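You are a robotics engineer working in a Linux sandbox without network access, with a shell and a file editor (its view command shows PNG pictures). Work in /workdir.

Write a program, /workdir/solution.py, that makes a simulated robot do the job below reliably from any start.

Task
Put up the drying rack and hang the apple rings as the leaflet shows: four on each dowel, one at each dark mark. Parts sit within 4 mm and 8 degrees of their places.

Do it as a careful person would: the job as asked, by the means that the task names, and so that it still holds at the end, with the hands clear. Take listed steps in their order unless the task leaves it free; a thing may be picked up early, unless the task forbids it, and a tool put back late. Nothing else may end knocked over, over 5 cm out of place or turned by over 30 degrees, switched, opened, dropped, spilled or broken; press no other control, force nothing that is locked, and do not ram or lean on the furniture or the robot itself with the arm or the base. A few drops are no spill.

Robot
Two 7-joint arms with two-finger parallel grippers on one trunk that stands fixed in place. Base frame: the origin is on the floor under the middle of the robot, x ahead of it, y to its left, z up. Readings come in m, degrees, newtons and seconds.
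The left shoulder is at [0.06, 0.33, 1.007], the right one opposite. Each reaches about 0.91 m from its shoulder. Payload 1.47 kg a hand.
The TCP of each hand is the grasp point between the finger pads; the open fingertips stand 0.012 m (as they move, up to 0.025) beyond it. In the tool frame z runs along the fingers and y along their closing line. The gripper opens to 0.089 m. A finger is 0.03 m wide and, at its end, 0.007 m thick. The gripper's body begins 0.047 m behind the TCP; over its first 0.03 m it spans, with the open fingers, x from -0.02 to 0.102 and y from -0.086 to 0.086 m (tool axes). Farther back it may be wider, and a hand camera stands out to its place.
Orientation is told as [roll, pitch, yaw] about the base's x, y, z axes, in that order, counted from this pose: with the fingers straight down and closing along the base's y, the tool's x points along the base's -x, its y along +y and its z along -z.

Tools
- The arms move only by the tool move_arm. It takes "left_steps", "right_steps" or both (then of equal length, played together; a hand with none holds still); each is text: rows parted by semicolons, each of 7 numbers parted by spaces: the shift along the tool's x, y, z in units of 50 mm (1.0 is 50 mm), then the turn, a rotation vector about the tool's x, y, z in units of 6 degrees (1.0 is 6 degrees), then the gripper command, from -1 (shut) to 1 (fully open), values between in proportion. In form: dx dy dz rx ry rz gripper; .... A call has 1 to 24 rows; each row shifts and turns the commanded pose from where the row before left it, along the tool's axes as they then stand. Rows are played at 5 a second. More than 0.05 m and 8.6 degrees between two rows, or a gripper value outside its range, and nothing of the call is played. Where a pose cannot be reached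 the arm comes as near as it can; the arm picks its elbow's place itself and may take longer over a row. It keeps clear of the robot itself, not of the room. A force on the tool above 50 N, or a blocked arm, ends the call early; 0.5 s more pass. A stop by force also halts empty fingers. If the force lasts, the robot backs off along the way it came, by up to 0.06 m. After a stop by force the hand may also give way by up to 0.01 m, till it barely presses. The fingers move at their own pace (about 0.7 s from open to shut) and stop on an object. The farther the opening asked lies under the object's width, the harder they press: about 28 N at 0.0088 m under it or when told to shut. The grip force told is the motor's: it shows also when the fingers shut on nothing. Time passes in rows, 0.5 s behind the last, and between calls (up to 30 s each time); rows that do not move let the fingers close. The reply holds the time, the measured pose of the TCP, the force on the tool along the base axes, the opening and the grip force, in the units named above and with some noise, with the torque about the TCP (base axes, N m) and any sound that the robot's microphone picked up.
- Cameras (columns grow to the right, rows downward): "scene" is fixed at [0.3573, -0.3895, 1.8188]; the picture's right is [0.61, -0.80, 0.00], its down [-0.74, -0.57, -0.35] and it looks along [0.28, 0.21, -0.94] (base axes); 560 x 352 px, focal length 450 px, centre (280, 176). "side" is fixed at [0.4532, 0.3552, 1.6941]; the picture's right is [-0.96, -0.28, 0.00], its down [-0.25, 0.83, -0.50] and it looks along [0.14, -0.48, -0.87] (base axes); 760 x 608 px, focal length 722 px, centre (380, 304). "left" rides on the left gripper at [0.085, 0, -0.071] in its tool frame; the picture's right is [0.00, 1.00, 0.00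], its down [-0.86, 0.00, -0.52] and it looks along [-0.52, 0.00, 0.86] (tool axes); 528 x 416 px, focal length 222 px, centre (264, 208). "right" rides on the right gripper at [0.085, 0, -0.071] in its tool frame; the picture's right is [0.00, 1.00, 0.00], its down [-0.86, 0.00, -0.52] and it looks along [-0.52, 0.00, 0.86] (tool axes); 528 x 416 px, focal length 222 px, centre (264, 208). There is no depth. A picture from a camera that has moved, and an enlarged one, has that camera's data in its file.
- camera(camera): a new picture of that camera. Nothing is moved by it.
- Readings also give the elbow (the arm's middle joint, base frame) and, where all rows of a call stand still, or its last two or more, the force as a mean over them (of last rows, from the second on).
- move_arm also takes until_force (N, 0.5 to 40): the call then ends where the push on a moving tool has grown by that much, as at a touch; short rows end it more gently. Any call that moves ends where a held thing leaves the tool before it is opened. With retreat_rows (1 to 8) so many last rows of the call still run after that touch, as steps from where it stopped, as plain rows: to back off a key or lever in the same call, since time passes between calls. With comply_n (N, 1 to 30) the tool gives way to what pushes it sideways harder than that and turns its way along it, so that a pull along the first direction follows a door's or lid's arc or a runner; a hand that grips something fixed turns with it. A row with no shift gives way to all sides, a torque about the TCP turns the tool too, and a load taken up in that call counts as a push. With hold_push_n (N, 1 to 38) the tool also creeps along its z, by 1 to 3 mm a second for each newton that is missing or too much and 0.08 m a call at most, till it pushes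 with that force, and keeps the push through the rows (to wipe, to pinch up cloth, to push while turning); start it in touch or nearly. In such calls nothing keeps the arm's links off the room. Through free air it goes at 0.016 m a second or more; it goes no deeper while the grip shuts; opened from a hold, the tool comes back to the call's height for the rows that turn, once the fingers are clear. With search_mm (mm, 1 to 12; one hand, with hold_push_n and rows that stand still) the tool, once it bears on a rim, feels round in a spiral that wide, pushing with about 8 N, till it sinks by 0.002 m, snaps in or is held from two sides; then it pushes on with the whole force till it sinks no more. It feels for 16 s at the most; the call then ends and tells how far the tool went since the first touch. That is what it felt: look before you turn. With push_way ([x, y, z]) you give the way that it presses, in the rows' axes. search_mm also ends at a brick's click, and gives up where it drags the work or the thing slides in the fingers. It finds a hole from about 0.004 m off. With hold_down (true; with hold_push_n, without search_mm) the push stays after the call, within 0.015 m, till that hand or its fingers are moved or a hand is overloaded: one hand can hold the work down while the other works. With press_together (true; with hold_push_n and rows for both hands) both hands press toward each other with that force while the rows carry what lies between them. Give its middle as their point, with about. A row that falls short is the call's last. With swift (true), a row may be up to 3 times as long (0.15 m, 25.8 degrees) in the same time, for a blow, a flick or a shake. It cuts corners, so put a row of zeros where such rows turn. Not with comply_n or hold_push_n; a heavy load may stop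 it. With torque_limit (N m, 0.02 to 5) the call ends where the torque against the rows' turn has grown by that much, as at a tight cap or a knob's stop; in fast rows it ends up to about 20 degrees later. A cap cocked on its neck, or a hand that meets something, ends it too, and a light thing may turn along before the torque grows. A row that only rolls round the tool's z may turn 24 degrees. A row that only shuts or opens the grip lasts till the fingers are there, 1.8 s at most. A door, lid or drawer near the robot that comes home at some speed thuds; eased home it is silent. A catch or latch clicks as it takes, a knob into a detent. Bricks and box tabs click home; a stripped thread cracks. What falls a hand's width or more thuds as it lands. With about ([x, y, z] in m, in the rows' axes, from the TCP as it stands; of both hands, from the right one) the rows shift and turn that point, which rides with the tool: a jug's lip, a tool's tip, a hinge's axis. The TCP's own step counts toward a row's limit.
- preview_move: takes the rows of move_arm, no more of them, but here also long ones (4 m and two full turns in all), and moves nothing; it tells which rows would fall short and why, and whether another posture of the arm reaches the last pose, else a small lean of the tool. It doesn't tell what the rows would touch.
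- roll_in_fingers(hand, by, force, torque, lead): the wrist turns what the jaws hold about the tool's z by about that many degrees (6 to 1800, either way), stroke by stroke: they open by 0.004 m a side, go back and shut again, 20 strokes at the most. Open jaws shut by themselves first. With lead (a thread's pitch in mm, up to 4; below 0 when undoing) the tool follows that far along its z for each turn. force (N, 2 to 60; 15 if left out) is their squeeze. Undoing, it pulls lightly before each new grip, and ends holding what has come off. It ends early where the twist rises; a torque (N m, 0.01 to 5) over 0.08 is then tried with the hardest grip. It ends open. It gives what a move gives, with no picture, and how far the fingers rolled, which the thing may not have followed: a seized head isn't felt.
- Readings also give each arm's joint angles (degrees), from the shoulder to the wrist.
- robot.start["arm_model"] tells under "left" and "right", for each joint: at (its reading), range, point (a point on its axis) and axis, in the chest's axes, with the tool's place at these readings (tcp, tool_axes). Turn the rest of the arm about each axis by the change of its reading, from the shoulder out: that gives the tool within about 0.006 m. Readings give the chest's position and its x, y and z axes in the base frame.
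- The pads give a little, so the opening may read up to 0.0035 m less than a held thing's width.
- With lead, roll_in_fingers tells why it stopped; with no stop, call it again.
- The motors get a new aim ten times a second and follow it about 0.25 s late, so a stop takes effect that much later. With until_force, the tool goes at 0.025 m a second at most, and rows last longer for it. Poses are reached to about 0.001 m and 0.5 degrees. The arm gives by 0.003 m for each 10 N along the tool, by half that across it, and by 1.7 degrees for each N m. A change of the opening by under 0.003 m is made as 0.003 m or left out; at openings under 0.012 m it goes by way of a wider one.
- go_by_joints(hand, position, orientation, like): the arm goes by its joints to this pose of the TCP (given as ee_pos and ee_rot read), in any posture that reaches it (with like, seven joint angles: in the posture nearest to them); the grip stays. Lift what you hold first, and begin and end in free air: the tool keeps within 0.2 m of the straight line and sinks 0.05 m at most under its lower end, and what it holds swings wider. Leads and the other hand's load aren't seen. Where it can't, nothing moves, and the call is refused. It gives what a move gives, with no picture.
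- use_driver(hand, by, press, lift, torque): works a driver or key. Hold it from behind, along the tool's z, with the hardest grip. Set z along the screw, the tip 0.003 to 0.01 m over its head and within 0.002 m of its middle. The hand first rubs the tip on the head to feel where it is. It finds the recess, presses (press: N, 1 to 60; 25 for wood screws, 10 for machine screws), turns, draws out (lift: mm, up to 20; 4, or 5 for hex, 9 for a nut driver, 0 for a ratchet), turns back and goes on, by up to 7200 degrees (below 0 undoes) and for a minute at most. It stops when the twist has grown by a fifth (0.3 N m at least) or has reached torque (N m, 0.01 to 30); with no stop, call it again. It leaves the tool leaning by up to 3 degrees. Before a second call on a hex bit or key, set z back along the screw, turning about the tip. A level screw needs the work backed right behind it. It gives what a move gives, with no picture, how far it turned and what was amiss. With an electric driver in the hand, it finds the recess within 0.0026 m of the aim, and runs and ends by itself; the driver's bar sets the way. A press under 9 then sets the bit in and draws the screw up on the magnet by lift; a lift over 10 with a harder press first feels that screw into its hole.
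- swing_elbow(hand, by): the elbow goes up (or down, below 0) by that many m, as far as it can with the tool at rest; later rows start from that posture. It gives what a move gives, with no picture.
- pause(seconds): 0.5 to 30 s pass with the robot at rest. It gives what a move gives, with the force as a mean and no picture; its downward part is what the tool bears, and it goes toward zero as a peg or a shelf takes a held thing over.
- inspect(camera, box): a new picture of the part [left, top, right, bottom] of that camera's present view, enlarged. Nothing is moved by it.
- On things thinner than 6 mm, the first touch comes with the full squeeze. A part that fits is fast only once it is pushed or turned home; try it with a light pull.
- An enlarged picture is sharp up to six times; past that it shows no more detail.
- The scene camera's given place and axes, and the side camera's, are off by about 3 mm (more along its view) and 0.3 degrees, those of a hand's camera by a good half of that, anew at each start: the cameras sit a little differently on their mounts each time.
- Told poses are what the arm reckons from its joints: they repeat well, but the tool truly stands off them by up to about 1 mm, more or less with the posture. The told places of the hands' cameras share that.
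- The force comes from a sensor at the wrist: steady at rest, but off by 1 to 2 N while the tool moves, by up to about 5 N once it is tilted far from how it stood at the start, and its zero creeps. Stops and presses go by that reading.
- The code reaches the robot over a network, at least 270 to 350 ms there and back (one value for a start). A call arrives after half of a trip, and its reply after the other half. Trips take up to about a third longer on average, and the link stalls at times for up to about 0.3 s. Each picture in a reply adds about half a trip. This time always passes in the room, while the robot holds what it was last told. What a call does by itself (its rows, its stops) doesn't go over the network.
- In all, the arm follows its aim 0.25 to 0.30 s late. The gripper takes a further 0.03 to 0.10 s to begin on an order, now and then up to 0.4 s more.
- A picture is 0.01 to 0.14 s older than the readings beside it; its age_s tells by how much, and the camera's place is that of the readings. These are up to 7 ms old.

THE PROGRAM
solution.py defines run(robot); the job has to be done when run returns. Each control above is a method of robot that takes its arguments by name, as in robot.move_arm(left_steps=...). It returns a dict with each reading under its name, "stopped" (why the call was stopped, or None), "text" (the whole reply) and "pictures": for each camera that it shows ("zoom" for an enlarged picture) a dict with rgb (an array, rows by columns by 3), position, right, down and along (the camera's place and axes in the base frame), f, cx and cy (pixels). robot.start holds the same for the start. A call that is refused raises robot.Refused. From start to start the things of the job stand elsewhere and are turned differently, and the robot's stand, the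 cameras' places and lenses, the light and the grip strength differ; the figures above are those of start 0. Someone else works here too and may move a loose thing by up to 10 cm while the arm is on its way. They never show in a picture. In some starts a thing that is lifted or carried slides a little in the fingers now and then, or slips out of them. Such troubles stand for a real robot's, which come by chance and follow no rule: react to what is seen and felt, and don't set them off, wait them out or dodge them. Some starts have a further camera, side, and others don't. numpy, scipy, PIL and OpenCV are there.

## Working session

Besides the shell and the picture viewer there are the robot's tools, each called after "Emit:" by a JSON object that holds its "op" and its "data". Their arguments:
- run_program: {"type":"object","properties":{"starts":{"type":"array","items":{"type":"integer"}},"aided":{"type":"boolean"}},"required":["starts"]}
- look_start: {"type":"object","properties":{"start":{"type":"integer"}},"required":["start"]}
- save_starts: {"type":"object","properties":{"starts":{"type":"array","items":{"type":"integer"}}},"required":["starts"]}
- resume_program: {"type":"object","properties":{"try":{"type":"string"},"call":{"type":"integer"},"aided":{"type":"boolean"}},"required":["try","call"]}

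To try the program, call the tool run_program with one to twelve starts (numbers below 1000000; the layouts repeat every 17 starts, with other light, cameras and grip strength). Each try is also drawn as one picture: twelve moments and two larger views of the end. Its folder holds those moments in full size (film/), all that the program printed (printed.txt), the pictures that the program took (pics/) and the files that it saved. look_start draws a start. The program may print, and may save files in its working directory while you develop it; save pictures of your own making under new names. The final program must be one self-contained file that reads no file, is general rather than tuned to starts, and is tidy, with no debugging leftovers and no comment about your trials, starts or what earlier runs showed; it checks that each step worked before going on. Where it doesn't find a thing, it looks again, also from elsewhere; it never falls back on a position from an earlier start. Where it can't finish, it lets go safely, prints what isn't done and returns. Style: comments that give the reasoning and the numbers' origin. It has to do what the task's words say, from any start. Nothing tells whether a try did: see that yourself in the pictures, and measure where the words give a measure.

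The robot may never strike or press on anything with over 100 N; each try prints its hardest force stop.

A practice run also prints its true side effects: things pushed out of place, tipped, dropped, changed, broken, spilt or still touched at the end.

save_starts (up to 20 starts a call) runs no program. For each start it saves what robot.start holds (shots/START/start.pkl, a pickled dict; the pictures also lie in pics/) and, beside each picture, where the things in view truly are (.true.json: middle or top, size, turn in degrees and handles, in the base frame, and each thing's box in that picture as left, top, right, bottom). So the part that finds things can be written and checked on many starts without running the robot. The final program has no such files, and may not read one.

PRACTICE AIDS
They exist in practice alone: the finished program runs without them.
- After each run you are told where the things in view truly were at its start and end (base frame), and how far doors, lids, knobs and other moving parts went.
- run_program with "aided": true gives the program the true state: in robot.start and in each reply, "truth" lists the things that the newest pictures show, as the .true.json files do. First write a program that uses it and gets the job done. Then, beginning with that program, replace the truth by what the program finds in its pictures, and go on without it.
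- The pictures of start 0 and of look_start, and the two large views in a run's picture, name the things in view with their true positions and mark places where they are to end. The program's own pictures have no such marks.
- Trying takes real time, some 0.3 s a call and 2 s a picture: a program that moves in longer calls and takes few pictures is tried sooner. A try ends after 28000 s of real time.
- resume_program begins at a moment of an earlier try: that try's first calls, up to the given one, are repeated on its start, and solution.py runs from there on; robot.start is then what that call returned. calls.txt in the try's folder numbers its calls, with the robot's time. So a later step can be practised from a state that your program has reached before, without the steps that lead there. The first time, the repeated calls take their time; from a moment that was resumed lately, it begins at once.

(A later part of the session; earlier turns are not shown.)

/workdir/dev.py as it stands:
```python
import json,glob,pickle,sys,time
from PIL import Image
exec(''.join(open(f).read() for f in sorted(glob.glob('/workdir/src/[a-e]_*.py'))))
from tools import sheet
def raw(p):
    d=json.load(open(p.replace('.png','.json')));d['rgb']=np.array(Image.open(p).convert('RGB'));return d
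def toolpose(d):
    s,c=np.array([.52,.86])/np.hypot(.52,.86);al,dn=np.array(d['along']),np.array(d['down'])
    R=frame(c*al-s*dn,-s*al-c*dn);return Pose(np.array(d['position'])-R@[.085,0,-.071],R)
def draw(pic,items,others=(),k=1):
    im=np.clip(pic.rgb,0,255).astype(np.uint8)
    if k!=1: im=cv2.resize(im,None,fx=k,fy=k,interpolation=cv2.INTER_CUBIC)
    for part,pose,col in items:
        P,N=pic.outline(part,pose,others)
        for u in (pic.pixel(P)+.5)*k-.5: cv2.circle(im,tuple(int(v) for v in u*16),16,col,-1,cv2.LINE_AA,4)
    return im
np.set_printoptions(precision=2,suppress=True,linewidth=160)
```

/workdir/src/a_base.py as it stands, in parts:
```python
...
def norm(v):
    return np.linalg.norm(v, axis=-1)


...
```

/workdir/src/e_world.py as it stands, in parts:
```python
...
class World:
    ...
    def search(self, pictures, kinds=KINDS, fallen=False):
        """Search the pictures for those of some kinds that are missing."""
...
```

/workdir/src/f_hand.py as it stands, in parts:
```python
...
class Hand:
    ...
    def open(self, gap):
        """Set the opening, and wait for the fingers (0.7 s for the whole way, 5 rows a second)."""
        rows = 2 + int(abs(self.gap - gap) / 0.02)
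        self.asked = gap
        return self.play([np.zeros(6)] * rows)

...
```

```bash
cd /workdir; cut -c1-190 runs/028_start64/log.txt | awk '$1>=200' | head -90
```

```text
  200 > take_ring left 1 -0.063
  208   m18 look_closely s Ring ok 0.95 150 moved [1.3 0.7 -0.1] 0.0 err [0.1 -0.1 0.4] true -124.0 0 axis [-0.0 -0.0 90.0]
  216   guarded True went [-0.4 -0.7 -21.6] left [0.4 0.4 -0.4] dF [0.8 0.1 0.1] T [2.0 6.0 -1.0]
  217   grasp True 0.0556 5.0 J [15.0 45.0 0.0 126.0 1.0 -48.0 -0.0]
  222 > thread left 1 -0.063
  233   m19 thread m Ring ok 0.87 130 moved [-0.1 -0.0 0.1] 1.3 err [0.1 0.2 0.4] true -6.0 82 axis [-1.6 83.0 6.8]
  233   m20 present m Dowel ok 0.87 70 moved [0.1 0.1 -0.0] 0.1 err [-0.6 0.1 -0.8] true -88.0 49 axis [-2.4 87.6 -0.0]
  248   m21 look_at_hung_ring s Ring ok 0.68 128 moved [0.6 -0.7 0.3] 2.3 err [-0.3 -1.4 -0.5] true 1.0 90 axis [-0.7 88.3 1.5]
  248   m22 present m Dowel ok 0.82 146 moved [0.5 0.0 0.1] 0.3 err [-0.1 0.2 0.2] true -88.0 50 axis [-2.6 87.4 0.2]
  248 > take_ring left 1 -0.021
  259   m23 look_closely s Ring ok 0.94 150 moved [1.1 0.2 0.0] 0.0 err [-0.9 -0.4 0.5] true -127.0 0 axis [-0.0 0.0 90.0]
  266   guarded True went [-0.9 -1.1 -22.3] left [0.8 0.6 0.5] dF [-0.1 -0.1 -0.1] T [2.0 3.0 0.0]
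  267   grasp True 0.0564 4.6 J [17.0 53.0 0.0 106.0 3.0 -36.0 -1.0]
  271 > thread left 1 -0.021
  282   m24 thread m Ring ok 0.83 136 moved [-0.1 -0.0 -0.2] 2.7 err [-0.1 -0.5 1.0] true -1.0 86 axis [-4.9 84.3 3.0]
  282   m25 present m Dowel ok 0.89 56 moved [4.8 1.9 -2.3] 4.4 err [4.7 1.8 -2.1] true -88.0 50 axis [1.4 87.9 -1.5]
  296   m26 look_at_hung_ring s Ring FAIL 0.13 123 moved [1.7 -10.3 0.2] 18.8 err [0.9 33.0 -0.9] true 4.0 88 axis [-21.2 68.8 0.1]
  296   forget ('Ring', '[755.3 -92.7 867.9]') measure_hung_ring
  296 TROUBLE the ring does not hang where it should @ step work_on_row thread look_at_hung_ring
the ring does not hang where it should
  296 > recover
  298 > survey list
  308   m27 drop_moved m Base ok 0.67 663 moved [1.3 -0.9 0.0] 0.2 err [0.8 0.2 0.0] true -88.0 0 axis [-2.5 87.5 0.0]
  308   stock 2 5 missing ['Ring'] gone []
  308     thing Dowel old [754.4 -71.5 873.7] z [-0.9 -0.0 0.5] err [6.4 2.5 -3.3] -83.0 49
  308     thing Mat old [708.4 216.2 753.0] z [0.0 0.0 1.0] err [-8.6 516.2 0.0] -90.0 0
  312   m28 find_base_again m Base ok 0.81 96 moved [-1.6 0.1 0.0] 0.2 err [-0.7 0.3 0.0] true -88.0 0 axis [-2.8 87.2 0.0]
  312   rack found
  312   stock 3 5 missing ['Ring'] gone []
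  312     thing Dowel old [754.0 -72.2 873.7] z [-0.9 -0.0 0.5] err [6.0 1.8 -3.3] -83.0 49
  312     thing Mat old [708.4 216.2 753.0] z [0.0 0.0 1.0] err [-8.6 516.2 0.0] -90.0 0
  327   m29 drop_moved m Base ok 0.65 1089 moved [1.9 -0.3 0.0] 0.1 err [1.1 0.0 0.0] true -88.0 0 axis [-2.7 87.3 0.0]
  327   stock 4 8 missing ['Ring'] gone []
  327     thing Dowel old [754.0 -71.8 873.3] z [-0.9 -0.0 0.5] err [6.0 2.2 -2.7] -83.0 50
  327     thing Mat old [708.4 216.2 753.0] z [0.0 0.0 1.0] err [-8.6 516.2 0.0] -90.0 0
  332   m30 find_base_again m Base ok 0.81 98 moved [-1.3 0.1 0.0] 0.0 err [-0.2 0.1 0.0] true -88.0 0 axis [-2.6 87.4 0.0]
  332   rack found
  332   stock 5 8 missing [] gone []
  332     thing Dowel old [754.2 -72.3 873.4] z [-0.9 -0.0 0.5] err [6.2 1.7 -2.6] -83.0 50
  332     thing Mat old [708.4 216.2 753.0] z [0.0 0.0 1.0] err [-8.6 516.2 0.0] -90.0 0
  332     thing Ring new [757.3 -89.2 774.5] z [0.0 -0.0 1.0] err [0.3 1.8 0.5] 13.0 180
  332 > take_ring left 1 -0.021
  349   m31 look_closely s Ring ok 0.94 150 moved [1.6 0.9 -0.5] 0.0 err [0.1 0.7 0.0] true -106.0 0 axis [-0.0 -0.0 90.0]
  357   guarded True went [-1.1 0.0 -22.4] left [0.3 -0.1 0.3] dF [0.2 0.0 -0.1] T [1.0 3.0 -1.0]
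  359   grasp True 0.0564 6.9 J [1.0 52.0 -0.0 107.0 -19.0 -37.0 8.0]
  363 > thread left 1 -0.021
  374   m32 thread m Ring ok 0.83 136 moved [0.1 -0.0 0.0] 1.7 err [0.0 -1.1 0.9] true 0.0 82 axis [-3.2 82.7 6.5]
  374   m33 present m Dowel ok 0.87 54 moved [-1.6 -0.4 0.7] 1.0 err [4.5 2.6 -1.9] true -83.0 51 axis [-3.3 86.6 0.4]
  389   m34 look_at_hung_ring s Ring FAIL 0.13 123 moved [-1.8 3.9 -0.1] 22.5 err [-1.1 46.6 -1.1] true 5.0 88 axis [-24.9 65.1 -0.1]
  389   forget ('Ring', '[755.6 -94.3 868.0]') measure_hung_ring
  389 TROUBLE the ring does not hang where it should @ step work_on_row thread look_at_hung_ring
the ring does not hang where it should
  389 > recover
  391 > survey list
  401   m35 drop_moved m Base ok 0.69 699 moved [1.2 0.6 0.0] 0.1 err [1.0 0.7 0.0] true -88.0 0 axis [-2.5 87.5 0.0]
  401   stock 6 5 missing ['Ring'] gone []
  401     thing Dowel old [754.7 -72.6 873.7] z [-0.9 -0.0 0.5] err [7.7 3.4 -3.3] -82.0 50
  401     thing Mat old [708.4 216.2 753.0] z [0.0 0.0 1.0] err [-8.6 516.2 0.0] -90.0 0
  405   m36 find_base_again m Base ok 0.81 95 moved [-1.4 -0.2 0.0] 0.2 err [-0.4 0.5 0.0] true -88.0 0 axis [-2.7 87.3 0.0]
  405   rack found
  405   stock 7 5 missing ['Ring'] gone []
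  405     thing Dowel old [754.9 -73.1 873.8] z [-0.9 -0.0 0.5] err [7.9 2.9 -3.2] -82.0 50
  405     thing Mat old [708.4 216.2 753.0] z [0.0 0.0 1.0] err [-8.6 516.2 0.0] -90.0 0
  422   m37 drop_moved m Base ok 0.73 1046 moved [1.5 0.0 0.0] 0.1 err [1.1 0.5 0.0] true -88.0 0 axis [-2.6 87.4 0.0]
  422   forget ('Ring', '[757.3 -89.2 774.5]') drop_moved
  422   stock 8 8 missing ['Ring'] gone []
  422     thing Dowel old [755.1 -73.3 873.5] z [-0.9 -0.0 0.5] err [8.1 2.7 -3.5] -82.0 50
  422     thing Mat old [708.4 216.2 753.0] z [0.0 0.0 1.0] err [-8.6 516.2 0.0] -90.0 0
  426   m38 find_base_again m Base ok 0.74 109 moved [-1.1 -0.5 0.0] 0.2 err [0.0 0.0 0.0] true -88.0 0 axis [-2.7 87.3 0.0]
  426   rack found
  426   stock 9 8 missing ['Ring'] gone []
  426     thing Dowel old [755.0 -73.2 873.5] z [-0.9 -0.0 0.5] err [8.0 2.8 -3.5] -82.0 50
  426     thing Mat old [708.4 216.2 753.0] z [0.0 0.0 1.0] err [-8.6 516.2 0.0] -90.0 0
  426     thing Ring new [756.9 -89.9 783.6] z [-0.0 0.0 1.0] err [0.9 0.1 0.6] 13.0 180
  442   hop left True [21.0 1.0 -0.0 131.0 -39.0 19.0 55.0] [-18.0 0.0 18.0 -0.0 0.0 0.0 -0.0]
  445   m39 drop_moved m Base ok 0.73 1489 moved [1.1 0.4 0.0] 0.1 err [1.2 0.4 0.0] true -88.0 0 axis [-2.6 87.4 0.0]
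  445   stock 10 11 missing ['Ring'] gone []
  445     thing Dowel old [754.9 -73.6 873.6] z [-0.9 -0.0 0.5] err [7.9 2.4 -3.4] -82.0 50
  445     thing Mat old [708.4 216.2 753.0] z [0.0 0.0 1.0] err [-8.6 516.2 0.0] -90.0 0
  448   m40 find_base_again m Base ok 0.80 104 moved [-1.3 -1.3 0.0] 0.1 err [-0.1 -0.9 0.0] true -88.0 0 axis [-2.7 87.3 0.0]
  448   rack found
  448   stock 11 11 missing ['Ring'] gone []
  448     thing Dowel old [755.1 -73.0 873.7] z [-0.9 -0.0 0.5] err [8.1 3.0 -3.3] -82.0 50
  448     thing Mat old [708.4 216.2 753.0] z [0.0 0.0 1.0] err [-8.6 516.2 0.0] -90.0 0
  448 > take_ring left 1 -0.021
  465   m41 look_closely s Ring ok 0.94 150 moved [1.1 0.8 -0.2] 0.0 err [-0.6 -0.1 0.3] true -101.0 0 axis [-0.0 -0.0 90.0]
  471   guarded True went [-0.5 0.2 -22.4] left [0.1 -0.5 0.2] dF [0.0 0.2 0.0] T [0.0 4.0 -1.0]
  473   grasp True 0.0564 6.9 J [-2.0 43.0 0.0 131.0 -18.0 -51.0 2.0]
  478 > thread left 1 -0.021
  489   m42 thread m Ring ok 0.81 133 moved [0.9 0.0 -0.0] 2.2 err [-0.7 0.1 1.1] true 2.0 82 axis [-3.7 83.0 5.9]
```

```bash
cd /workdir && ls runs/028_start64 | head; cat fits.py; cat lg.sh
```

```text
calls.txt
film
film.png
fits.pkl
log.txt
pics
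printed.txt
solution.py
stock.pkl
from dev import *
import os
def load(run):
    L=pickle.load(open('runs/%s/fits.pkl'%run,'rb'));J={}
    for f in glob.glob('runs/%s/pics/*.json'%run):
        if f.endswith('true.json'): continue
        d=json.load(open(f));J[f]=d
    for e in L:
        for p in e['pics']:
            c=[f for f,d in J.items() if abs(d['f']-p['f'])<.06 and norm(np.array(d['position'])-p['told'])<2e-4 and ('cx' not in p or abs(d['cx']-p['cx'])+abs(d['cy']-p['cy'])<.2)]
            p['file']=sorted(c)[0].replace('.json','.png') if c else None
    return L
def pictures(e):
    out=[]
    for p in e['pics']:
        r=raw(p['file']);out.append(Picture(r,Pose(p['eye'],p['axes'].T),[Block(Pose(a,R),h,d) for a,R,h,d in p['hands']]))
    return out
def part(e): return globals()[e['kind']](Pose(*e['before']))
def others(e): return [Block(Pose(a,R),h,d) for a,R,h,d in e['others']]
def show(e,pose=None):
    P=part(e);return [draw(p,[(P,P.pose,(0,0,255)),(P,pose or Pose(*e['after']),(255,0,0))],others(e)) for p in pictures(e)]
if __name__=='__main__':
    ims=[];cache={}
    for a in sys.argv[1:]:
        run,ns=a.split(':');L=cache.setdefault(run,load(run))
        for n in ns.split(','): ims+=show(L[int(n)])
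    sheet(ims,min(3,len(ims)),'pics/f.png',1 if len(ims)<3 else .85)
#!/bin/bash
for d in "$@"; do echo == $d; grep -v "^  File\|^    [a-zA-Z_]\|^ *~\|^$\|EXC" runs/$d/log.txt | cut -c1-200; done
```

```bash
cd /workdir && python fits.py 028_start64:20,25,33 && grep -n "present m\|TROUBLE\|look_at_hung" runs/028_start66/log.txt | cut -c1-190 | head -60
```

```text
53:  233   m20 present m Dowel ok 0.84 70 moved [-1.0 -1.3 0.4] 0.1 err [-0.5 -0.8 0.3] true -82.0 49 axis [-7.9 82.1 -0.1]
54:  248   m21 look_at_hung_ring s Ring ok 0.73 126 moved [0.2 -2.5 -0.4] 14.8 err [0.3 -1.6 0.1] true -6.0 91 axis [6.9 83.1 -0.5]
55:  248   m22 present m Dowel ok 0.87 141 moved [0.3 0.0 -0.4] 0.3 err [-0.3 -0.6 -0.0] true -82.0 49 axis [-7.8 82.2 -0.4]
62:  285   m25 present m Dowel ok 0.84 53 moved [-1.5 -0.6 0.9] 1.1 err [-1.8 -1.2 0.7] true -82.0 49 axis [-8.7 81.3 0.2]
63:  301   m26 look_at_hung_ring s Ring ok 0.69 128 moved [1.8 -2.5 -0.1] 0.5 err [-0.2 -2.5 0.8] true 7.0 90 axis [-8.3 81.7 -0.1]
64:  301   m27 present m Dowel ok 0.85 115 moved [1.1 0.2 -0.3] 0.4 err [-0.7 -1.0 0.5] true -83.0 49 axis [-7.5 82.5 0.0]
72:  338   m30 present m Dowel ok 0.84 32 moved [0.5 -0.5 -0.3] 0.1 err [0.5 -1.5 0.3] true -82.0 49 axis [-8.1 81.9 -0.2]
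73:  348   m31 look_at_hung_ring s Ring ok 0.76 127 moved [-0.4 -1.1 0.0] 2.7 err [-0.9 -0.7 0.4] true 5.0 90 axis [-5.4 84.6 0.1]
74:  348   m32 present m Dowel ok 0.87 95 moved [-0.6 0.6 -0.0] 0.4 err [-0.2 -0.8 0.3] true -82.0 49 axis [-7.8 82.2 -0.4]
81:  384   m35 present m Dowel ok 0.85 32 moved [0.8 -0.4 -0.1] 0.2 err [0.1 -0.6 0.5] true -82.0 49 axis [-7.9 82.1 0.1]
82:  394   m36 look_at_hung_ring s Ring ok 0.85 124 moved [-0.3 0.6 -0.4] 1.4 err [0.1 -0.5 0.9] true -174.0 90 axis [-6.7 83.3 -0.1]
83:  394   m37 present m Dowel ok 0.82 65 moved [-0.1 -0.6 0.8] 0.8 err [0.0 -1.1 1.0] true -82.0 49 axis [-8.3 81.7 0.7]
86:  402   m39 present m Dowel ok 0.75 122 moved [-0.4 0.6 -0.5] 0.5 err [-0.5 -0.9 0.8] true -83.0 49 axis [-7.6 82.4 -0.3]
142:  563 TROUBLE the right hand lost what it held @ take_ring pick move check
158:  614   m69 present m Dowel ok 0.91 70 moved [-1.0 -0.4 -0.4] 0.1 err [0.3 -0.3 0.5] true -82.0 49 axis [-8.0 82.0 0.2]
159:  631   m70 look_at_hung_ring s Ring ok 0.78 128 moved [-0.1 0.1 0.0] 2.4 err [-0.0 0.0 1.0] true -169.0 91 axis [-10.4 79.6 0.7]
160:  631   m71 present m Dowel ok 0.79 141 moved [-0.3 -0.6 -0.0] 0.2 err [-0.4 -0.0 0.6] true -82.0 49 axis [-7.9 82.1 0.3]
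167:  667   m74 present m Dowel ok 0.90 56 moved [7.1 -0.6 -2.5] 5.3 err [6.8 -0.8 -2.0] true -82.0 49 axis [-12.9 76.9 2.0]
168:  684   m75 look_at_hung_ring s Ring FAIL 0.14 129 moved [-1.4 11.7 0.1] 2.0 err [7.9 -32.3 -0.7] true -177.0 88 axis [-5.9 84.1 0.0]
170:  684 TROUBLE the ring does not hang where it should @ step work_on_row thread look_at_hung_ring
192:  738   m80 present m Dowel ok 0.84 52 moved [-4.1 -0.5 1.5] 1.8 err [9.2 -2.2 -2.3] true -90.0 41 axis [-6.1 83.8 -0.7]
193:  752   m81 look_at_hung_ring s Ring FAIL 0.12 123 moved [-2.1 12.4 0.1] 12.8 err [5.8 -31.8 0.0] true -176.0 88 axis [4.6 85.1 1.5]
195:  752 TROUBLE the ring does not hang where it should @ step work_on_row thread look_at_hung_ring
217:  807   m86 present m Dowel ok 0.85 52 moved [-1.6 -0.0 0.6] 1.0 err [8.2 -2.1 -2.7] true -89.0 40 axis [-7.1 82.8 -0.4]
218:  822   m87 look_at_hung_ring s Ring FAIL 0.15 116 moved [-3.1 9.1 0.1] 42.2 err [6.5 -34.9 -0.8] true -179.0 87 axis [-50.2 39.8 1.2]
220:  822 TROUBLE the ring does not hang where it should @ step work_on_row thread look_at_hung_ring
261:  873   m95 present m Dowel FAIL 0.31 184 moved [-3.8 -0.8 1.4] 2.7 err [10.6 -2.8 -3.4] true -91.0 33 axis [-5.4 84.5 -1.0]
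```

View /workdir/pics/f.png

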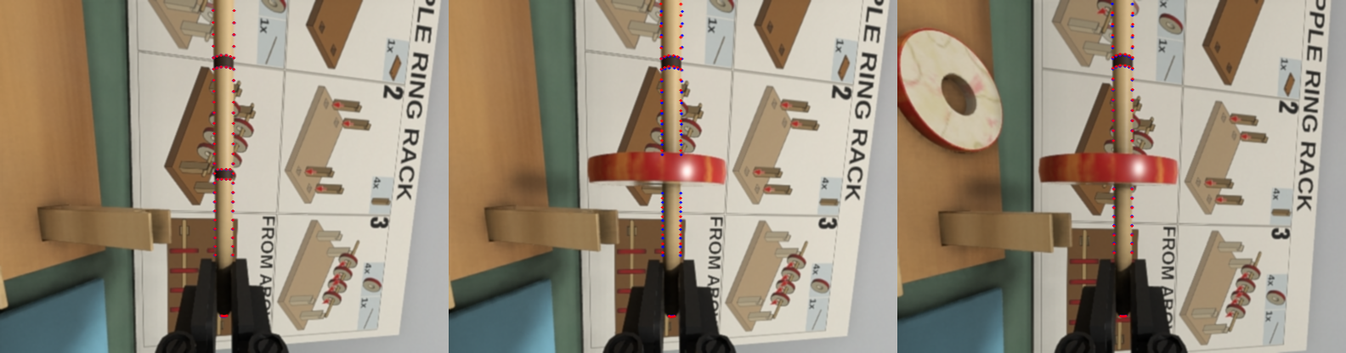

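```bash
cd /workdir && python fits.py 028_start64:19,24,22 028_start66:29,34,37
```

```text
(no output)
```

View /workdir/pics/f.png

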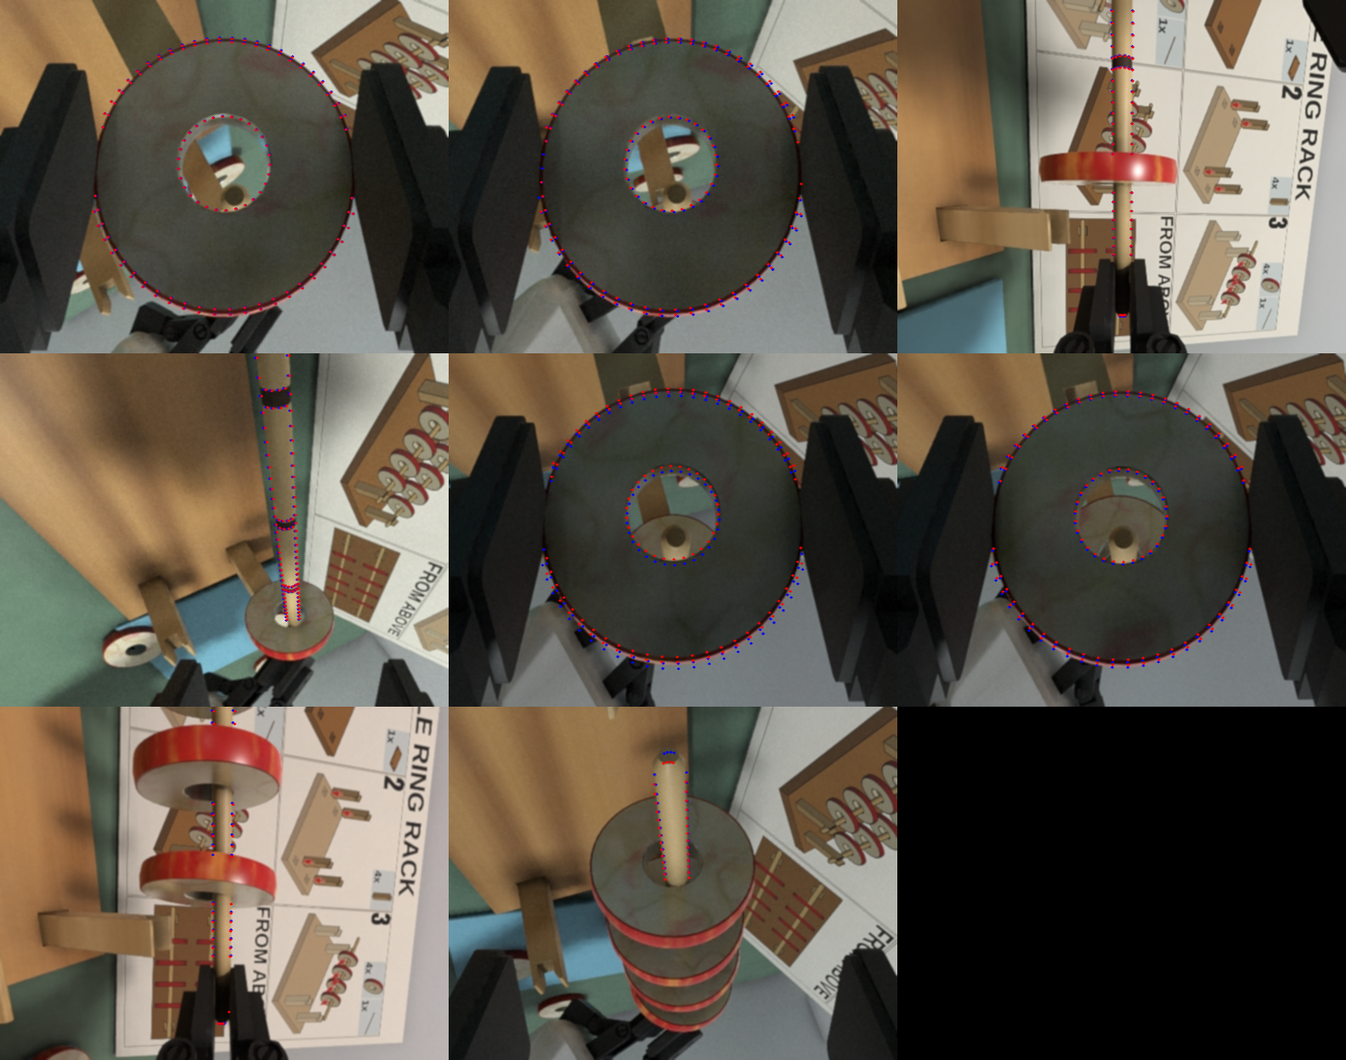

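```bash
cd /workdir && python - <<'E'
import glob,re
import numpy as np
n=0
for f in sorted(glob.glob('runs/02[1-8]_*/log.txt')):
    prev=''
    for l in open(f):
        m=re.search(r'(\d+) +m(\d+) (\w+) \w+ (Dowel|Ring|Post) (\w+) ([\d.]+) (\d+) moved \[(.*?)\] ([\d.]+) err \[(.*?)\]',l)
        if m and m[3] in('present','thread','insert','set_down'):
            mv=np.array(m[8].split(),float);er=np.array(m[10].split(),float);n+=1
            if np.linalg.norm(mv)>2.6 or float(m[9])>{'Dowel':1.5,'Ring':7,'Post':3.5}[m[4]] : print(f[5:16],l[:140].rstrip())
print(n)
E
```

```text
025_start51   364   m34 thread m Ring ok 0.76 129 moved [-0.2 0.0 -0.4] 8.3 err [-0.3 1.3 0.5] true 3.0 83 axis [-0.2 89.5 -0.5]
025_start51   760   m95 present m Dowel ok 0.88 64 moved [1.4 2.2 -0.0] 1.0 err [0.4 2.7 1.9] true -89.0 49 axis [-0.3 89.2 -0.7]
025_start51   765   m97 present m Dowel ok 0.74 91 moved [-1.8 -2.4 -0.3] 1.3 err [-1.7 0.1 0.7] true -89.0 49 axis [-1.3 88.1 1.4]
025_start54   369   m45 present m Dowel ok 0.79 71 moved [1.4 -3.1 -0.5] 0.1 err [1.4 -6.9 -1.4] true -84.0 51 axis [-6.1 83.9 -0.0]
025_start54   376   m47 present m Dowel ok 0.68 119 moved [-0.8 -2.5 0.2] 0.3 err [0.9 -9.3 -0.6] true -84.0 51 axis [-6.0 84.0 -0.4]
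025_start54   460   m53 present m Dowel FAIL 0.52 124 moved [1.0 -3.4 -0.2] 0.1 err [2.3 -17.3 -1.1] true -83.0 53 axis [-6.8 83.2 0.2]
025_start54   480   m56 present m Dowel FAIL 0.49 115 moved [1.3 -3.6 -0.4] 0.1 err [2.1 -17.1 -1.3] true -83.0 53 axis [-6.7 83.3 0.2]
025_start54   503   m59 present m Dowel FAIL 0.55 126 moved [0.6 -3.3 -0.4] 0.2 err [1.9 -16.7 -1.0] true -83.0 54 axis [-6.8 83.2 -0.1]
025_start54   524   m62 present m Dowel FAIL 0.52 127 moved [1.1 -3.5 -0.6] 0.1 err [2.3 -16.9 -0.7] true -83.0 54 axis [-6.7 83.3 -0.0]
025_start54   539   m65 present m Dowel FAIL 0.52 127 moved [0.9 -3.4 -0.7] 0.2 err [1.9 -16.5 -0.5] true -83.0 54 axis [-6.7 83.3 -0.1]
025_start55   317   m33 thread m Ring ok 0.64 133 moved [0.6 0.0 -0.4] 8.6 err [-1.4 4.0 0.1] true 3.0 80 axis [-2.3 84.7 -4.8]
025_start55   458   m50 present m Dowel ok 0.86 66 moved [1.3 -2.4 -0.3] 1.3 err [0.9 -2.6 0.8] true -88.0 51 axis [-3.3 86.6 0.8]
025_start55   463   m52 present m Dowel ok 0.73 144 moved [-2.8 3.1 0.7] 1.2 err [-1.8 0.9 0.8] true -89.0 52 axis [-1.5 88.4 -0.6]
025_start55   693   m84 present m Dowel ok 0.64 155 moved [3.4 0.6 -0.9] 1.4 err [-0.3 0.3 0.3] true -86.0 51 axis [-3.4 86.6 0.3]
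025_start56   339   m37 present m Dowel ok 0.84 35 moved [0.9 -2.6 -0.2] 0.1 err [0.9 -2.6 0.2] true -88.0 53 axis [-1.4 88.6 0.0]
025_start56   602   m61 present m Dowel FAIL 0.57 121 moved [0.5 -3.5 0.1] 0.3 err [0.4 -14.5 0.7] true -87.0 55 axis [-2.4 87.6 0.5]
025_start56   602   m62 present s Dowel FAIL 0.58 123 moved [0.5 -3.4 -0.0] 0.2 err [0.4 -14.4 0.7] true -87.0 55 axis [-2.3 87.6 0.4]
028_start57   252   m22 present m Dowel ok 0.65 149 moved [-1.7 -0.1 -2.0] 2.2 err [-1.2 -2.0 0.1] true -85.0 50 axis [-3.4 86.1 -2.0]
028_start57   289   m25 present m Dowel ok 0.80 58 moved [4.8 1.7 0.7] 1.4 err [3.3 0.3 1.1] true -83.0 50 axis [-4.1 85.8 1.1]
028_start57   313   m30 present m Dowel ok 0.75 118 moved [-3.1 0.2 -0.9] 1.4 err [-1.1 0.3 0.4] true -84.0 51 axis [-5.6 84.4 -0.8]
028_start58   299   m27 present m Dowel ok 0.76 117 moved [-2.4 0.4 1.1] 1.2 err [-0.5 -0.2 0.8] true -87.0 54 axis [-2.9 87.0 0.4]
028_start60   551   m60 present m Dowel ok 0.85 58 moved [1.7 -0.7 -1.1] 1.8 err [1.5 -0.6 -0.9] true -88.0 53 axis [-3.4 86.6 0.6]
028_start60   564   m62 present m Dowel ok 0.82 120 moved [-1.5 -0.6 1.3] 1.9 err [-0.1 -1.3 0.5] true -90.0 54 axis [0.2 88.9 -1.1]
028_start64   282   m25 present m Dowel ok 0.89 56 moved [4.8 1.9 -2.3] 4.4 err [4.7 1.8 -2.1] true -88.0 50 axis [1.4 87.9 -1.5]
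028_start64   762   m71 present s Dowel ok 0.81 171 moved [-15.7 -5.6 6.1] 11.3 err [-0.2 0.1 -0.2] true -77.0 42 axis [-13.3 76.1 4.0]
028_start65   310   m27 present m Dowel ok 0.90 116 moved [-2.8 0.5 1.7] 1.5 err [-1.5 0.1 1.3] true -88.0 51 axis [-1.7 88.0 1.0]
028_start65   591   m66 present m Dowel ok 0.92 56 moved [-2.6 -0.0 0.8] 1.1 err [-3.1 0.3 0.2] true -89.0 53 axis [0.5 89.3 -0.4]
028_start65   604   m68 present m Dowel ok 0.90 116 moved [2.7 0.0 -0.4] 1.2 err [0.1 -0.3 0.4] true -88.0 53 axis [-1.7 88.3 0.1]
028_start66   667   m74 present m Dowel ok 0.90 56 moved [7.1 -0.6 -2.5] 5.3 err [6.8 -0.8 -2.0] true -82.0 49 axis [-12.9 76.9 2.0]
028_start66   738   m80 present m Dowel ok 0.84 52 moved [-4.1 -0.5 1.5] 1.8 err [9.2 -2.2 -2.3] true -90.0 41 axis [-6.1 83.8 -0.7]
028_start66   873   m95 present m Dowel FAIL 0.31 184 moved [-3.8 -0.8 1.4] 2.7 err [10.6 -2.8 -3.4] true -91.0 33 axis [-5.4 84.5 -1.0]
028_start66   873   m96 present s Dowel ok 0.82 180 moved [-14.2 1.9 5.2] 9.6 err [0.1 -0.1 0.5] true -91.0 33 axis [1.1 86.3 -3.5]
439
```

```bash
cd /workdir && for s in 57 58; do echo == $s; grep -n -m1 -B14 TROUBLE runs/028_start$s/log.txt | cut -c1-170; done; cat d3.py; sed -n 1,200p mock.py
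```

```text
== 57
51-  220   grasp True 0.0551 3.5 J [28.0 44.0 1.0 126.0 16.0 -48.0 -3.0]
52-  224 > thread left 1 -0.063
53-  234   m19 thread m Ring ok 0.84 130 moved [-0.0 -0.0 0.0] 3.2 err [-1.0 -0.4 0.5] true 4.0 86 axis [-2.9 87.0 0.7]
54-  234   m20 present m Dowel ok 0.85 72 moved [-0.5 -0.2 0.7] 1.0 err [0.2 -1.7 2.2] true -86.0 49 axis [-3.1 86.9 -0.3]
55-  252   m21 look_at_hung_ring s Ring ok 0.66 125 moved [-0.8 -1.2 -1.6] 15.7 err [-1.7 1.1 1.6] true -11.0 91 axis [11.5 78.5 -0.7]
56-  252   m22 present m Dowel ok 0.65 149 moved [-1.7 -0.1 -2.0] 2.2 err [-1.2 -2.0 0.1] true -85.0 50 axis [-3.4 86.1 -2.0]
57-  255 > take_ring left 1 -0.021
58-  266   m23 look_closely s Ring ok 0.94 150 moved [0.1 0.1 -0.8] 0.0 err [-1.0 0.3 -0.3] true 137.0 0 axis [-0.0 -0.0 90.0]
59-  272   guarded True went [-1.4 -0.7 -21.7] left [0.7 0.2 -0.0] dF [0.2 -0.1 0.2] T [-7.0 22.0 -18.0]
60-  274   grasp True 0.0564 7.4 J [24.0 58.0 -3.0 94.0 11.0 -29.0 -3.0]
61-  278 > thread left 1 -0.021
62-  289   m24 thread m Ring ok 0.81 138 moved [0.0 -0.0 -0.2] 3.2 err [-0.8 0.4 -0.9] true -173.0 86 axis [-4.8 85.1 0.6]
63-  289   m25 present m Dowel ok 0.80 58 moved [4.8 1.7 0.7] 1.4 err [3.3 0.3 1.1] true -83.0 50 axis [-4.1 85.8 1.1]
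64-  289   swing failed right [758.5 -281.7 878.0] [-59.1 86.0 72.8 90.8 -143.9 2.2 -22.2]
65:  289 TROUBLE the right hand has no free way @ work_on_row thread present travel
== 58
74-  343   m32 present m Dowel ok 0.88 94 moved [0.5 0.0 0.2] 0.3 err [-0.3 -0.6 0.1] true -89.0 54 axis [-1.2 88.8 0.5]
75-  346 > take_ring left 1 0.063
76-  354   m33 look_closely s Ring ok 0.93 150 moved [0.6 -0.6 -0.3] 0.0 err [-0.8 -0.2 0.2] true 12.0 0 axis [-0.0 -0.0 90.0]
77-  358   guarded True went [-0.4 -0.8 -21.8] left [0.1 0.6 -0.3] dF [0.5 -0.3 0.2] T [3.0 0.0 4.0]
78-  360   grasp True 0.0556 6.7 J [20.0 43.0 -1.0 132.0 5.0 -52.0 0.0]
79-  364 > thread left 1 0.063
80-  375   m34 thread m Ring ok 0.79 130 moved [-0.1 -0.0 -0.3] 1.3 err [-0.1 -0.9 0.6] true -177.0 90 axis [-2.5 87.1 -1.4]
81-  375   m35 present m Dowel ok 0.81 39 moved [-0.0 -0.5 -0.8] 0.7 err [0.1 -1.7 -1.0] true -88.0 54 axis [-2.1 87.9 -0.6]
82-  388   m36 look_at_hung_ring s Ring ok 0.89 128 moved [0.4 -0.8 0.2] 0.9 err [-0.0 -0.7 0.6] true 179.0 90 axis [-0.7 89.2 0.3]
83-  388   m37 present m Dowel ok 0.88 66 moved [0.7 0.0 0.0] 0.5 err [-0.3 -0.9 0.5] true -89.0 54 axis [-0.9 89.1 -0.1]
84-  390 > lay right 1
85-  395   m38 find_base_again m Base ok 0.81 108 moved [-0.2 -1.7 0.0] 0.1 err [-0.1 0.2 0.0] true -89.0 0 axis [-1.4 88.6 0.0]
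86-  395   m39 present m Dowel ok 0.80 119 moved [-0.0 -0.5 -0.1] 0.1 err [0.5 -1.9 -0.4] true -89.0 54 axis [-1.3 88.7 -0.3]
87-  395   swing failed right [749.6 -286.7 879.2] [-62.6 84.3 75.1 97.4 -154.5 9.8 -11.1]
88:  395 TROUBLE the right hand has no free way @ step work_on_row present travel
import sys;sys.argv=['x']
exec(open('mock.py').read().replace("if __name__=='__main__': main()",""))
r=Fake(0);j=Job(r);j.look_around();w=j.world
for p in w.all(Post): print(p.pose.p.round(3),p.pose.R.round(2).tolist())
h=j.left;post=max(w.all(Post),key=lambda p:p.pose.p[1])
grip = placing([-0.003, 0, 0.012], leaning(heading_of(pointing(post.pose.R[:, 0], X)), 35), post.pose.at((POST_HALF[2] - 0.013) * Z))
print([(q.round(),h.arm_room(q)) for q in h.arm.upright_postures(grip)],h.room(from_above(grip),.028,post))
tool=j.seated_tool(grip.inverse()*post.pose,w.base.seat(1,1));print([(q.round(),h.arm_room(q)) for q in h.arm.upright_postures(tool)])
q=h.arm.upright_postures(tool)[0];_,jo,ax=h.arm.forward(q);P=np.array([jo[6],jo[4],jo[4]-.15*ax[4],jo[4]-.3*ax[4],jo[3]]);print(P.round(3),w.distance_to_tall(P))
import sys,pickle,json,glob,time,traceback,os
exec(''.join(open(f).read() for f in sorted(glob.glob('/workdir/src/[a-z]_*.py')) if 'inject' not in f))
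NOISE=float(os.environ.get('NOISE',0));rng=np.random.default_rng(int(os.environ.get('SEED',0)))
class Fake:
    class Refused(Exception): pass
    def __init__(s,k):
        s.start=pickle.load(open('shots/%d/start.pkl'%k,'rb'));s.st={k:v for k,v in s.start.items() if k not in('pictures','arm_model')}
        s.arm={n:Arm(s.start,n) for n in('left','right')};s.q={n:np.array(s.start[n+'_joint angles']) for n in s.arm};s.rng={n:[] for n in s.arm};s.calls=0
        s.pose={n:s.arm[n].forward(s.q[n])[0] for n in s.arm};s.width={};s.k=k
    def reply(s,stopped=None):
        s.calls+=1;s.st['time']+=.9
        for n in s.arm:
            P=s.pose[n];s.st[n+'_ee_pos']=P.p.tolist();s.st[n+'_ee_rot']=Rotation.from_matrix(P.R@np.diag([-1.,1,-1])).as_euler('xyz',degrees=True).tolist()
            s.st[n+'_joint angles']=s.q[n].tolist();s.st[n+'_elbow']=s.arm[n].forward(s.q[n])[1][3].tolist();s.rng[n].append(s.q[n])
        return dict(s.st,text='',stopped=stopped)
    def move_arm(s,left_steps=None,right_steps=None,**k):
        for n,t in(('left',left_steps),('right',right_steps)):
            if t:
                rows=[[float(v) for v in r.split()] for r in t.split(';')];assert len(rows)<=24
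                for r in rows:
                    assert norm(np.array(r[:3]))<=1 and norm(np.array(r[3:6]))*6<=8.6,r
                    s.pose[n]=s.pose[n]*Pose(np.array(r[:3])*.05,turn_by(np.array(r[3:6])*6));q=s.arm[n].solve(s.pose[n],s.q[n]);s.st['time']+=.2
                    if q is None: _say('MOCK: out of reach',n,s.pose[n].p,s.q[n].round())
                    else: s.q[n]=q
                    h=_T['job'].hand_on(1 if n=='left' else -1)
                    if k.get('until_force') and type(h.held) in (Post,Ring):
                        z=(s.pose[n]*h.load[h.held]).p[2]-h.held.half[2]
                        if z<(.7555 if norm(s.pose[n].p-h.world.middle)<.17 else .751): return s.reply('the force on the tool changed by as much as was asked')
                s.st[n+'_finger_gap']=max((r[6]+1)*.0444,s.width.get(n,0));s.st[n+'_grasp_force']=5
        return s.reply()
    def swing_elbow(s,hand,by):
        A=s.arm[hand];q=s.q[hand]
        for i in range(200):
            t,p,a=A.forward(q);J=np.vstack([np.cross(a,t.p-p).T,a.T]);n=np.linalg.svd(J)[2][-1]
            c=[A.solve(s.pose[hand],q+d*n) for d in(2,-2)];c=[x for x in c if x is not None]
            b=max(c,key=lambda x:A.forward(x)[1][3][2])
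            if A.forward(b)[1][3][2]<=p[3][2]+1e-5:break
            q=b
        s.q[hand]=q;_say('swung',q.round());return s.reply()
    def go_by_joints(s,hand,position,orientation,like):
        s.q[hand]=np.array(like);s.pose[hand]=s.arm[hand].forward(s.q[hand])[0];s.st['time']+=3;return s.reply()
Hand.look=lambda s,p=None:None
Hand.calibrate=lambda s:True
World.in_sight=lambda *a:True
def jiggle(part,play):
    d=rng.normal(size=6)*np.array(play)*.3*NOISE;part.pose=part.pose*Pose(d[:3],turn_by(d[3:]));return True
World.measure=lambda s,part,pics,play,*a,**k:jiggle(part,np.minimum(play,[.002]*3+[4]*3)*(.2 if type(part) in(Base,Dowel) else 1))
World.seek=lambda s,part,pics,g,play,*a,**k:jiggle(part,np.minimum(play,[.002]*3+[4]*3))
def stock(s,pictures,kinds=None,fallen=False):
    if s.things: return
    w=pickle.load(open('pics/world%d.pkl'%_T['job'].robot.k,'rb'))
    s.things=[globals()[n](Pose(p,R)) for n,p,R in w['things']];s.rest=[Block(Pose(p,R),h) for p,R,h in w['rest']];s.tall,s.table=w['tall'],w['table'];s.middle=s.base.pose.p
World.search=stock;World.drop_moved=World.search_rack=lambda *a:None
_g0,_r0=Hand.grasp,Hand.release
def g(s,part,width=None):
    s.robot.width[s.name]=(width or part.width)-(.002 if type(part) is Ring else 0);return _g0(s,part,width)
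def r(s,gap):
    s.robot.width[s.name]=0;return _r0(s,gap)
Hand.grasp,Hand.release=g,r
_lw=Hand.go_low
def lw(s,goal,then,pace):
    z=max(s.pose.p[2],goal.p[2]);n=len(s.robot.rng[s.name]);w=_lw(s,goal,then,pace)
    if s.load: _say('   low_way',type(s.held).__name__,None if not w else 'rise %d'%max(0,1e3*(max(s.arm.forward(q)[0].p[2] for q in s.robot.rng[s.name][n:])-z)))
    return w
Hand.go_low=lw
_ch=Hand.choose
def ch(s,options,gap,load=None):
    t=time.time();o=_ch(s,options,gap,load);who=sys._getframe(1).f_code.co_name
    if who=='threading' and sys._getframe(2).f_code.co_name=='onward': return o
    if o:
        a,b=s.room(o[1],gap,o.part,load);_say('   choose cost %.1f room %.1f height %.1f cpu %.1f'%(o[0],a.min()*1e3,b.min()*1e3,time.time()-t),who)
    else: _say('   choose NONE',who,'cpu %.1f'%(time.time()-t))
    return o
Hand.choose=ch
def main():
    import io,contextlib
    for k in map(int,sys.argv[1:]):
        robot=Fake(k);buf=io.StringIO();t=time.time();msg='ok';_T['once']=set()
        with contextlib.redirect_stdout(buf):
            try: _run(robot)
            except Exception: msg=traceback.format_exc()[-900:]
        L=buf.getvalue();open('pics/mock%d.txt'%k,'w').write(L)
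        print(k,'cpu %.0f sim %.0f calls %d'%(time.time()-t,robot.st['time'],robot.calls),'swingfail',L.count('swing failed'),'rise',sorted(int(l.split()[-1]) for l in L.split('\n') if 'rise' in l and not l.endswith(' 0')),'noway',sum('low_way' in l and 'None' in l for l in L.split('\n')),'MOCK',L.count('MOCK'),'elb',[int(max(abs(robot.arm[n].forward(q)[1][3][1]) for q in robot.rng[n][4:])*1000) for n in robot.arm],'fetch',L.count('> fetch'),msg,*[l[6:] for l in L.split('\n') if 'TROUBLE' in l or 'not done' in l][:3])
if __name__=='__main__': main()
```

```bash
cd /workdir && grep -n "errors\|true_row\|move_hung\|inspect_row\|look_at_hung\|shift_dowel\|END\|> lay\|look_over" runs/028_start65/log.txt | cut -c1-170
```

```text
58:  262   m21 look_at_hung_ring s Ring ok 0.80 126 moved [-0.4 -1.6 -0.5] 14.8 err [-0.1 -0.9 -0.5] true 164.0 91 axis [14.0 76.0 -1.0]
67:  310   m26 look_at_hung_ring s Ring ok 0.82 123 moved [-2.0 -2.3 0.2] 1.0 err [-0.5 -1.7 -0.1] true 163.0 89 axis [-0.1 89.1 0.9]
76:  351   m31 look_at_hung_ring s Ring ok 0.80 124 moved [0.3 0.2 -0.7] 5.2 err [-1.6 0.4 -0.3] true 175.0 90 axis [4.9 85.1 -0.7]
85:  393   m36 look_at_hung_ring s Ring ok 0.93 124 moved [0.4 1.1 -0.9] 5.2 err [-0.4 0.4 0.5] true -28.0 90 axis [4.8 85.1 -0.3]
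87:  393 > lay right 1
91:  407 > true_row right 1
93:  407   m41 inspect_row s Dowel ok 0.82 81 moved [-0.0 -0.0 -0.5] 59.9 err [0.1 -1.4 -0.1] true -89.0 56 axis [-0.7 89.3 0.0]
94:  407   m42 inspect_row s Ring ok 0.81 127 moved [-0.3 0.4 -0.4] 1.7 err [-0.5 -0.6 0.0] true 165.0 90 axis [15.1 74.9 0.4]
95:  407   m43 inspect_row s Ring ok 0.82 122 moved [-0.1 1.7 -0.5] 1.0 err [-0.8 -1.0 -0.0] true 5.0 90 axis [0.7 89.2 0.4]
96:  407   m44 inspect_row s Ring ok 0.82 48 moved [0.5 1.0 -0.4] 0.6 err [1.4 -1.0 0.1] true 175.0 90 axis [4.1 85.9 -0.3]
97:  407   m45 inspect_row s Ring ok 0.84 114 moved [-0.1 0.6 -0.6] 1.3 err [0.4 -0.6 -0.0] true -35.0 90 axis [3.5 86.5 0.5]
98:  407 > shift_dowel right 1 0
103:  430   m47 inspect_row s Dowel ok 0.89 80 moved [1.3 0.1 1.1] 0.8 err [-0.1 -0.8 0.1] true -89.0 57 axis [-0.3 89.7 0.0]
104:  430   m48 inspect_row s Ring ok 0.84 125 moved [0.3 -0.4 0.7] 0.8 err [-0.8 -0.5 0.0] true 165.0 90 axis [15.4 74.6 0.5]
105:  430   m49 inspect_row s Ring ok 0.78 118 moved [1.0 -0.4 1.0] 0.5 err [0.0 -0.8 0.2] true -1.0 90 axis [-0.1 89.8 0.2]
106:  430   m50 inspect_row s Ring ok 0.82 48 moved [2.4 -0.4 1.2] 1.7 err [1.6 -0.9 0.2] true 175.0 90 axis [5.0 85.0 0.4]
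107:  430   m51 inspect_row s Ring ok 0.90 117 moved [2.0 -0.5 1.3] 0.2 err [0.4 -0.5 0.1] true -10.0 90 axis [2.9 87.1 0.2]
108:  430   errors 1 [0.2] [-1.5 -0.8 1.1 1.5] [16.1 0.5 5.7 3.5] 2
109:  430   errors 1 [0.2] [-1.5 -0.8 1.1 1.5] [16.1 0.5 5.7 3.5] 2
110:  430 > move_hung_ring left Dowel Ring ndarray
113:  452 > move_hung_ring right Dowel Ring ndarray
117:  477   m53 inspect_row s Dowel ok 0.90 79 moved [0.3 0.1 -0.1] 0.1 err [-0.2 -1.1 0.0] true -89.0 56 axis [-0.3 89.7 0.0]
118:  477   m54 inspect_row s Ring ok 0.80 128 moved [1.0 0.1 -0.1] 0.3 err [-0.3 -1.2 0.1] true -180.0 90 axis [-0.1 89.7 0.3]
119:  477   m55 inspect_row s Ring ok 0.81 119 moved [0.4 0.1 -0.1] 0.2 err [-0.1 -1.2 0.1] true -15.0 90 axis [-0.2 89.7 0.2]
120:  477   m56 inspect_row s Ring ok 0.83 48 moved [0.3 0.2 -0.0] 0.1 err [0.7 -0.1 0.2] true -180.0 90 axis [-0.4 89.6 -0.0]
121:  477   m57 inspect_row s Ring ok 0.90 118 moved [0.3 0.1 -0.1] 1.5 err [0.5 -0.9 0.1] true -20.0 90 axis [1.5 88.5 0.5]
122:  477   errors 1 [0.4] [0.2 -0.7 0.3 1.6] [0.6 0.3 0.2 2.1] 0
134:  556   m62 look_at_hung_ring s Ring ok 0.85 127 moved [0.2 0.9 0.2] 0.8 err [-0.1 0.1 0.1] true -178.0 90 axis [-1.2 88.8 -0.1]
143:  604   m67 look_at_hung_ring s Ring ok 0.82 127 moved [1.5 1.0 -0.0] 1.3 err [-0.3 0.7 0.9] true -178.0 90 axis [-1.7 88.2 0.6]
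152:  650   m72 look_at_hung_ring s Ring ok 0.84 127 moved [0.9 0.5 0.2] 1.1 err [0.7 0.5 0.2] true -179.0 90 axis [0.7 89.3 0.1]
161:  695   m77 look_at_hung_ring s Ring ok 0.90 126 moved [0.7 -0.8 0.2] 1.0 err [0.8 0.3 0.1] true 0.0 90 axis [0.4 89.6 -0.0]
163:  697 > lay left -1
167:  712 > true_row left -1
169:  712   m82 inspect_row s Dowel ok 0.75 78 moved [-0.2 0.7 -0.9] 59.7 err [-0.2 0.5 0.0] true -90.0 57 axis [-0.5 89.5 0.0]
170:  712   m83 inspect_row s Ring ok 0.81 116 moved [-0.7 0.2 -0.9] 0.8 err [0.8 0.2 0.1] true 0.0 90 axis [0.2 89.6 0.3]
171:  712   m84 inspect_row s Ring ok 0.82 47 moved [-0.4 -0.7 -0.9] 0.6 err [0.8 -0.4 0.1] true -180.0 90 axis [0.1 89.5 -0.5]
172:  712   m85 inspect_row s Ring ok 0.85 123 moved [-0.8 -0.6 -0.9] 1.1 err [0.1 0.2 0.0] true -179.0 90 axis [-0.7 89.3 0.1]
173:  712   m86 inspect_row s Ring ok 0.78 130 moved [-0.7 -0.8 -0.8] 0.6 err [-0.2 0.0 0.1] true -179.0 90 axis [-1.0 89.0 0.0]
174:  712 > shift_dowel left -1 0
179:  739   m88 inspect_row s Dowel ok 0.80 80 moved [0.2 -0.2 -0.2] 0.2 err [0.0 0.8 0.2] true -90.0 58 axis [-0.4 89.6 0.0]
180:  739   m89 inspect_row s Ring ok 0.82 120 moved [-0.8 0.4 -0.4] 0.3 err [-0.4 0.0 0.2] true 0.0 90 axis [0.3 89.6 0.2]
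181:  739   m90 inspect_row s Ring ok 0.84 47 moved [0.4 0.4 -0.2] 0.5 err [1.4 0.5 0.3] true -180.0 90 axis [-0.1 89.6 -0.3]
182:  739   m91 inspect_row s Ring ok 0.78 118 moved [-0.2 0.3 -0.1] 0.3 err [0.4 -0.1 0.2] true -180.0 90 axis [-0.6 89.4 0.2]
183:  739   m92 inspect_row s Ring ok 0.84 130 moved [-0.4 0.2 -0.1] 0.6 err [-0.1 0.8 0.2] true -180.0 90 axis [-0.6 89.4 0.1]
184:  739   errors -1 [0.0] [-0.8 -0.3 0.2 -0.0] [0.9 0.6 0.2 0.1] 0
185:  739 > look_over_rack
187:  744   m94 inspect_row s Dowel ok 0.86 78 moved [0.1 -0.1 0.1] 0.0 err [0.1 -0.1 0.2] true -89.0 56 axis [-0.4 89.6 0.0]
188:  744   m95 inspect_row s Ring ok 0.79 119 moved [1.1 -0.2 0.0] 0.6 err [0.5 -0.3 0.2] true -180.0 90 axis [-0.4 89.6 0.1]
189:  744   m96 inspect_row s Ring ok 0.78 48 moved [0.3 -0.2 0.2] 0.1 err [0.5 -0.3 0.4] true 43.0 90 axis [-0.4 89.6 0.2]
190:  744   m97 inspect_row s Ring ok 0.83 117 moved [-0.4 -0.2 0.0] 0.1 err [0.4 0.8 0.1] true -180.0 90 axis [-0.4 89.6 0.1]
191:  744   m98 inspect_row s Ring ok 0.79 127 moved [-0.1 -0.1 0.0] 0.7 err [0.4 0.1 0.2] true -20.0 90 axis [0.7 89.2 0.4]
192:  744   errors 1 [0.3] [0.0 -1.0 0.2 1.5] [0.2 0.3 0.2 1.3] 0
194:  744   m100 inspect_row s Dowel ok 0.79 81 moved [0.2 0.1 -0.1] 0.0 err [-0.3 0.9 0.1] true -90.0 58 axis [-0.5 89.5 0.0]
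195:  744   m101 inspect_row s Ring ok 0.83 119 moved [-0.8 0.0 -0.1] 0.2 err [-0.7 0.1 0.2] true 0.0 90 axis [0.3 89.7 0.1]
196:  744   m102 inspect_row s Ring ok 0.78 47 moved [-0.3 0.1 -0.0] 0.6 err [0.4 0.6 0.3] true -180.0 90 axis [-0.2 89.8 -0.1]
197:  744   m103 inspect_row s Ring ok 0.79 119 moved [-0.4 0.1 -0.1] 0.2 err [-0.1 0.0 0.2] true -180.0 90 axis [-0.5 89.4 0.2]
198:  744   m104 inspect_row s Ring ok 0.80 129 moved [-0.5 0.1 -0.1] 0.1 err [-0.5 0.9 0.1] true -180.0 90 axis [-0.6 89.4 0.1]
199:  744   errors -1 [0.1] [-0.7 -0.2 0.3 0.1] [0.9 0.5 0.3 0.1] 0
202:END forked [-38.8 -105.3 38] y0 t0 [37.2 -105.7 38] y0 t0 [-37.2 104.7 38] y0 t0 [38.8 104.3 38] y0 t0
203:END wooden [-38 -0.3 73] y-1 t58 [38 0.3 73] y0 t56
204:END apple [-39.1 -63.3 67] y-1 t90 [37.9 -62.7 67] y-1 t90 [-39.4 -21.3 67] y-1 t90 [37.6 -21.7 67] y42 t90 [37.4 20.4 67] y-1 t90 [-38.6 21.7 67] y-1 t90 [-37.9 62.7
```

```bash
cd /workdir && python fits.py 028_start65:96,98
```

```text
(no output)
```

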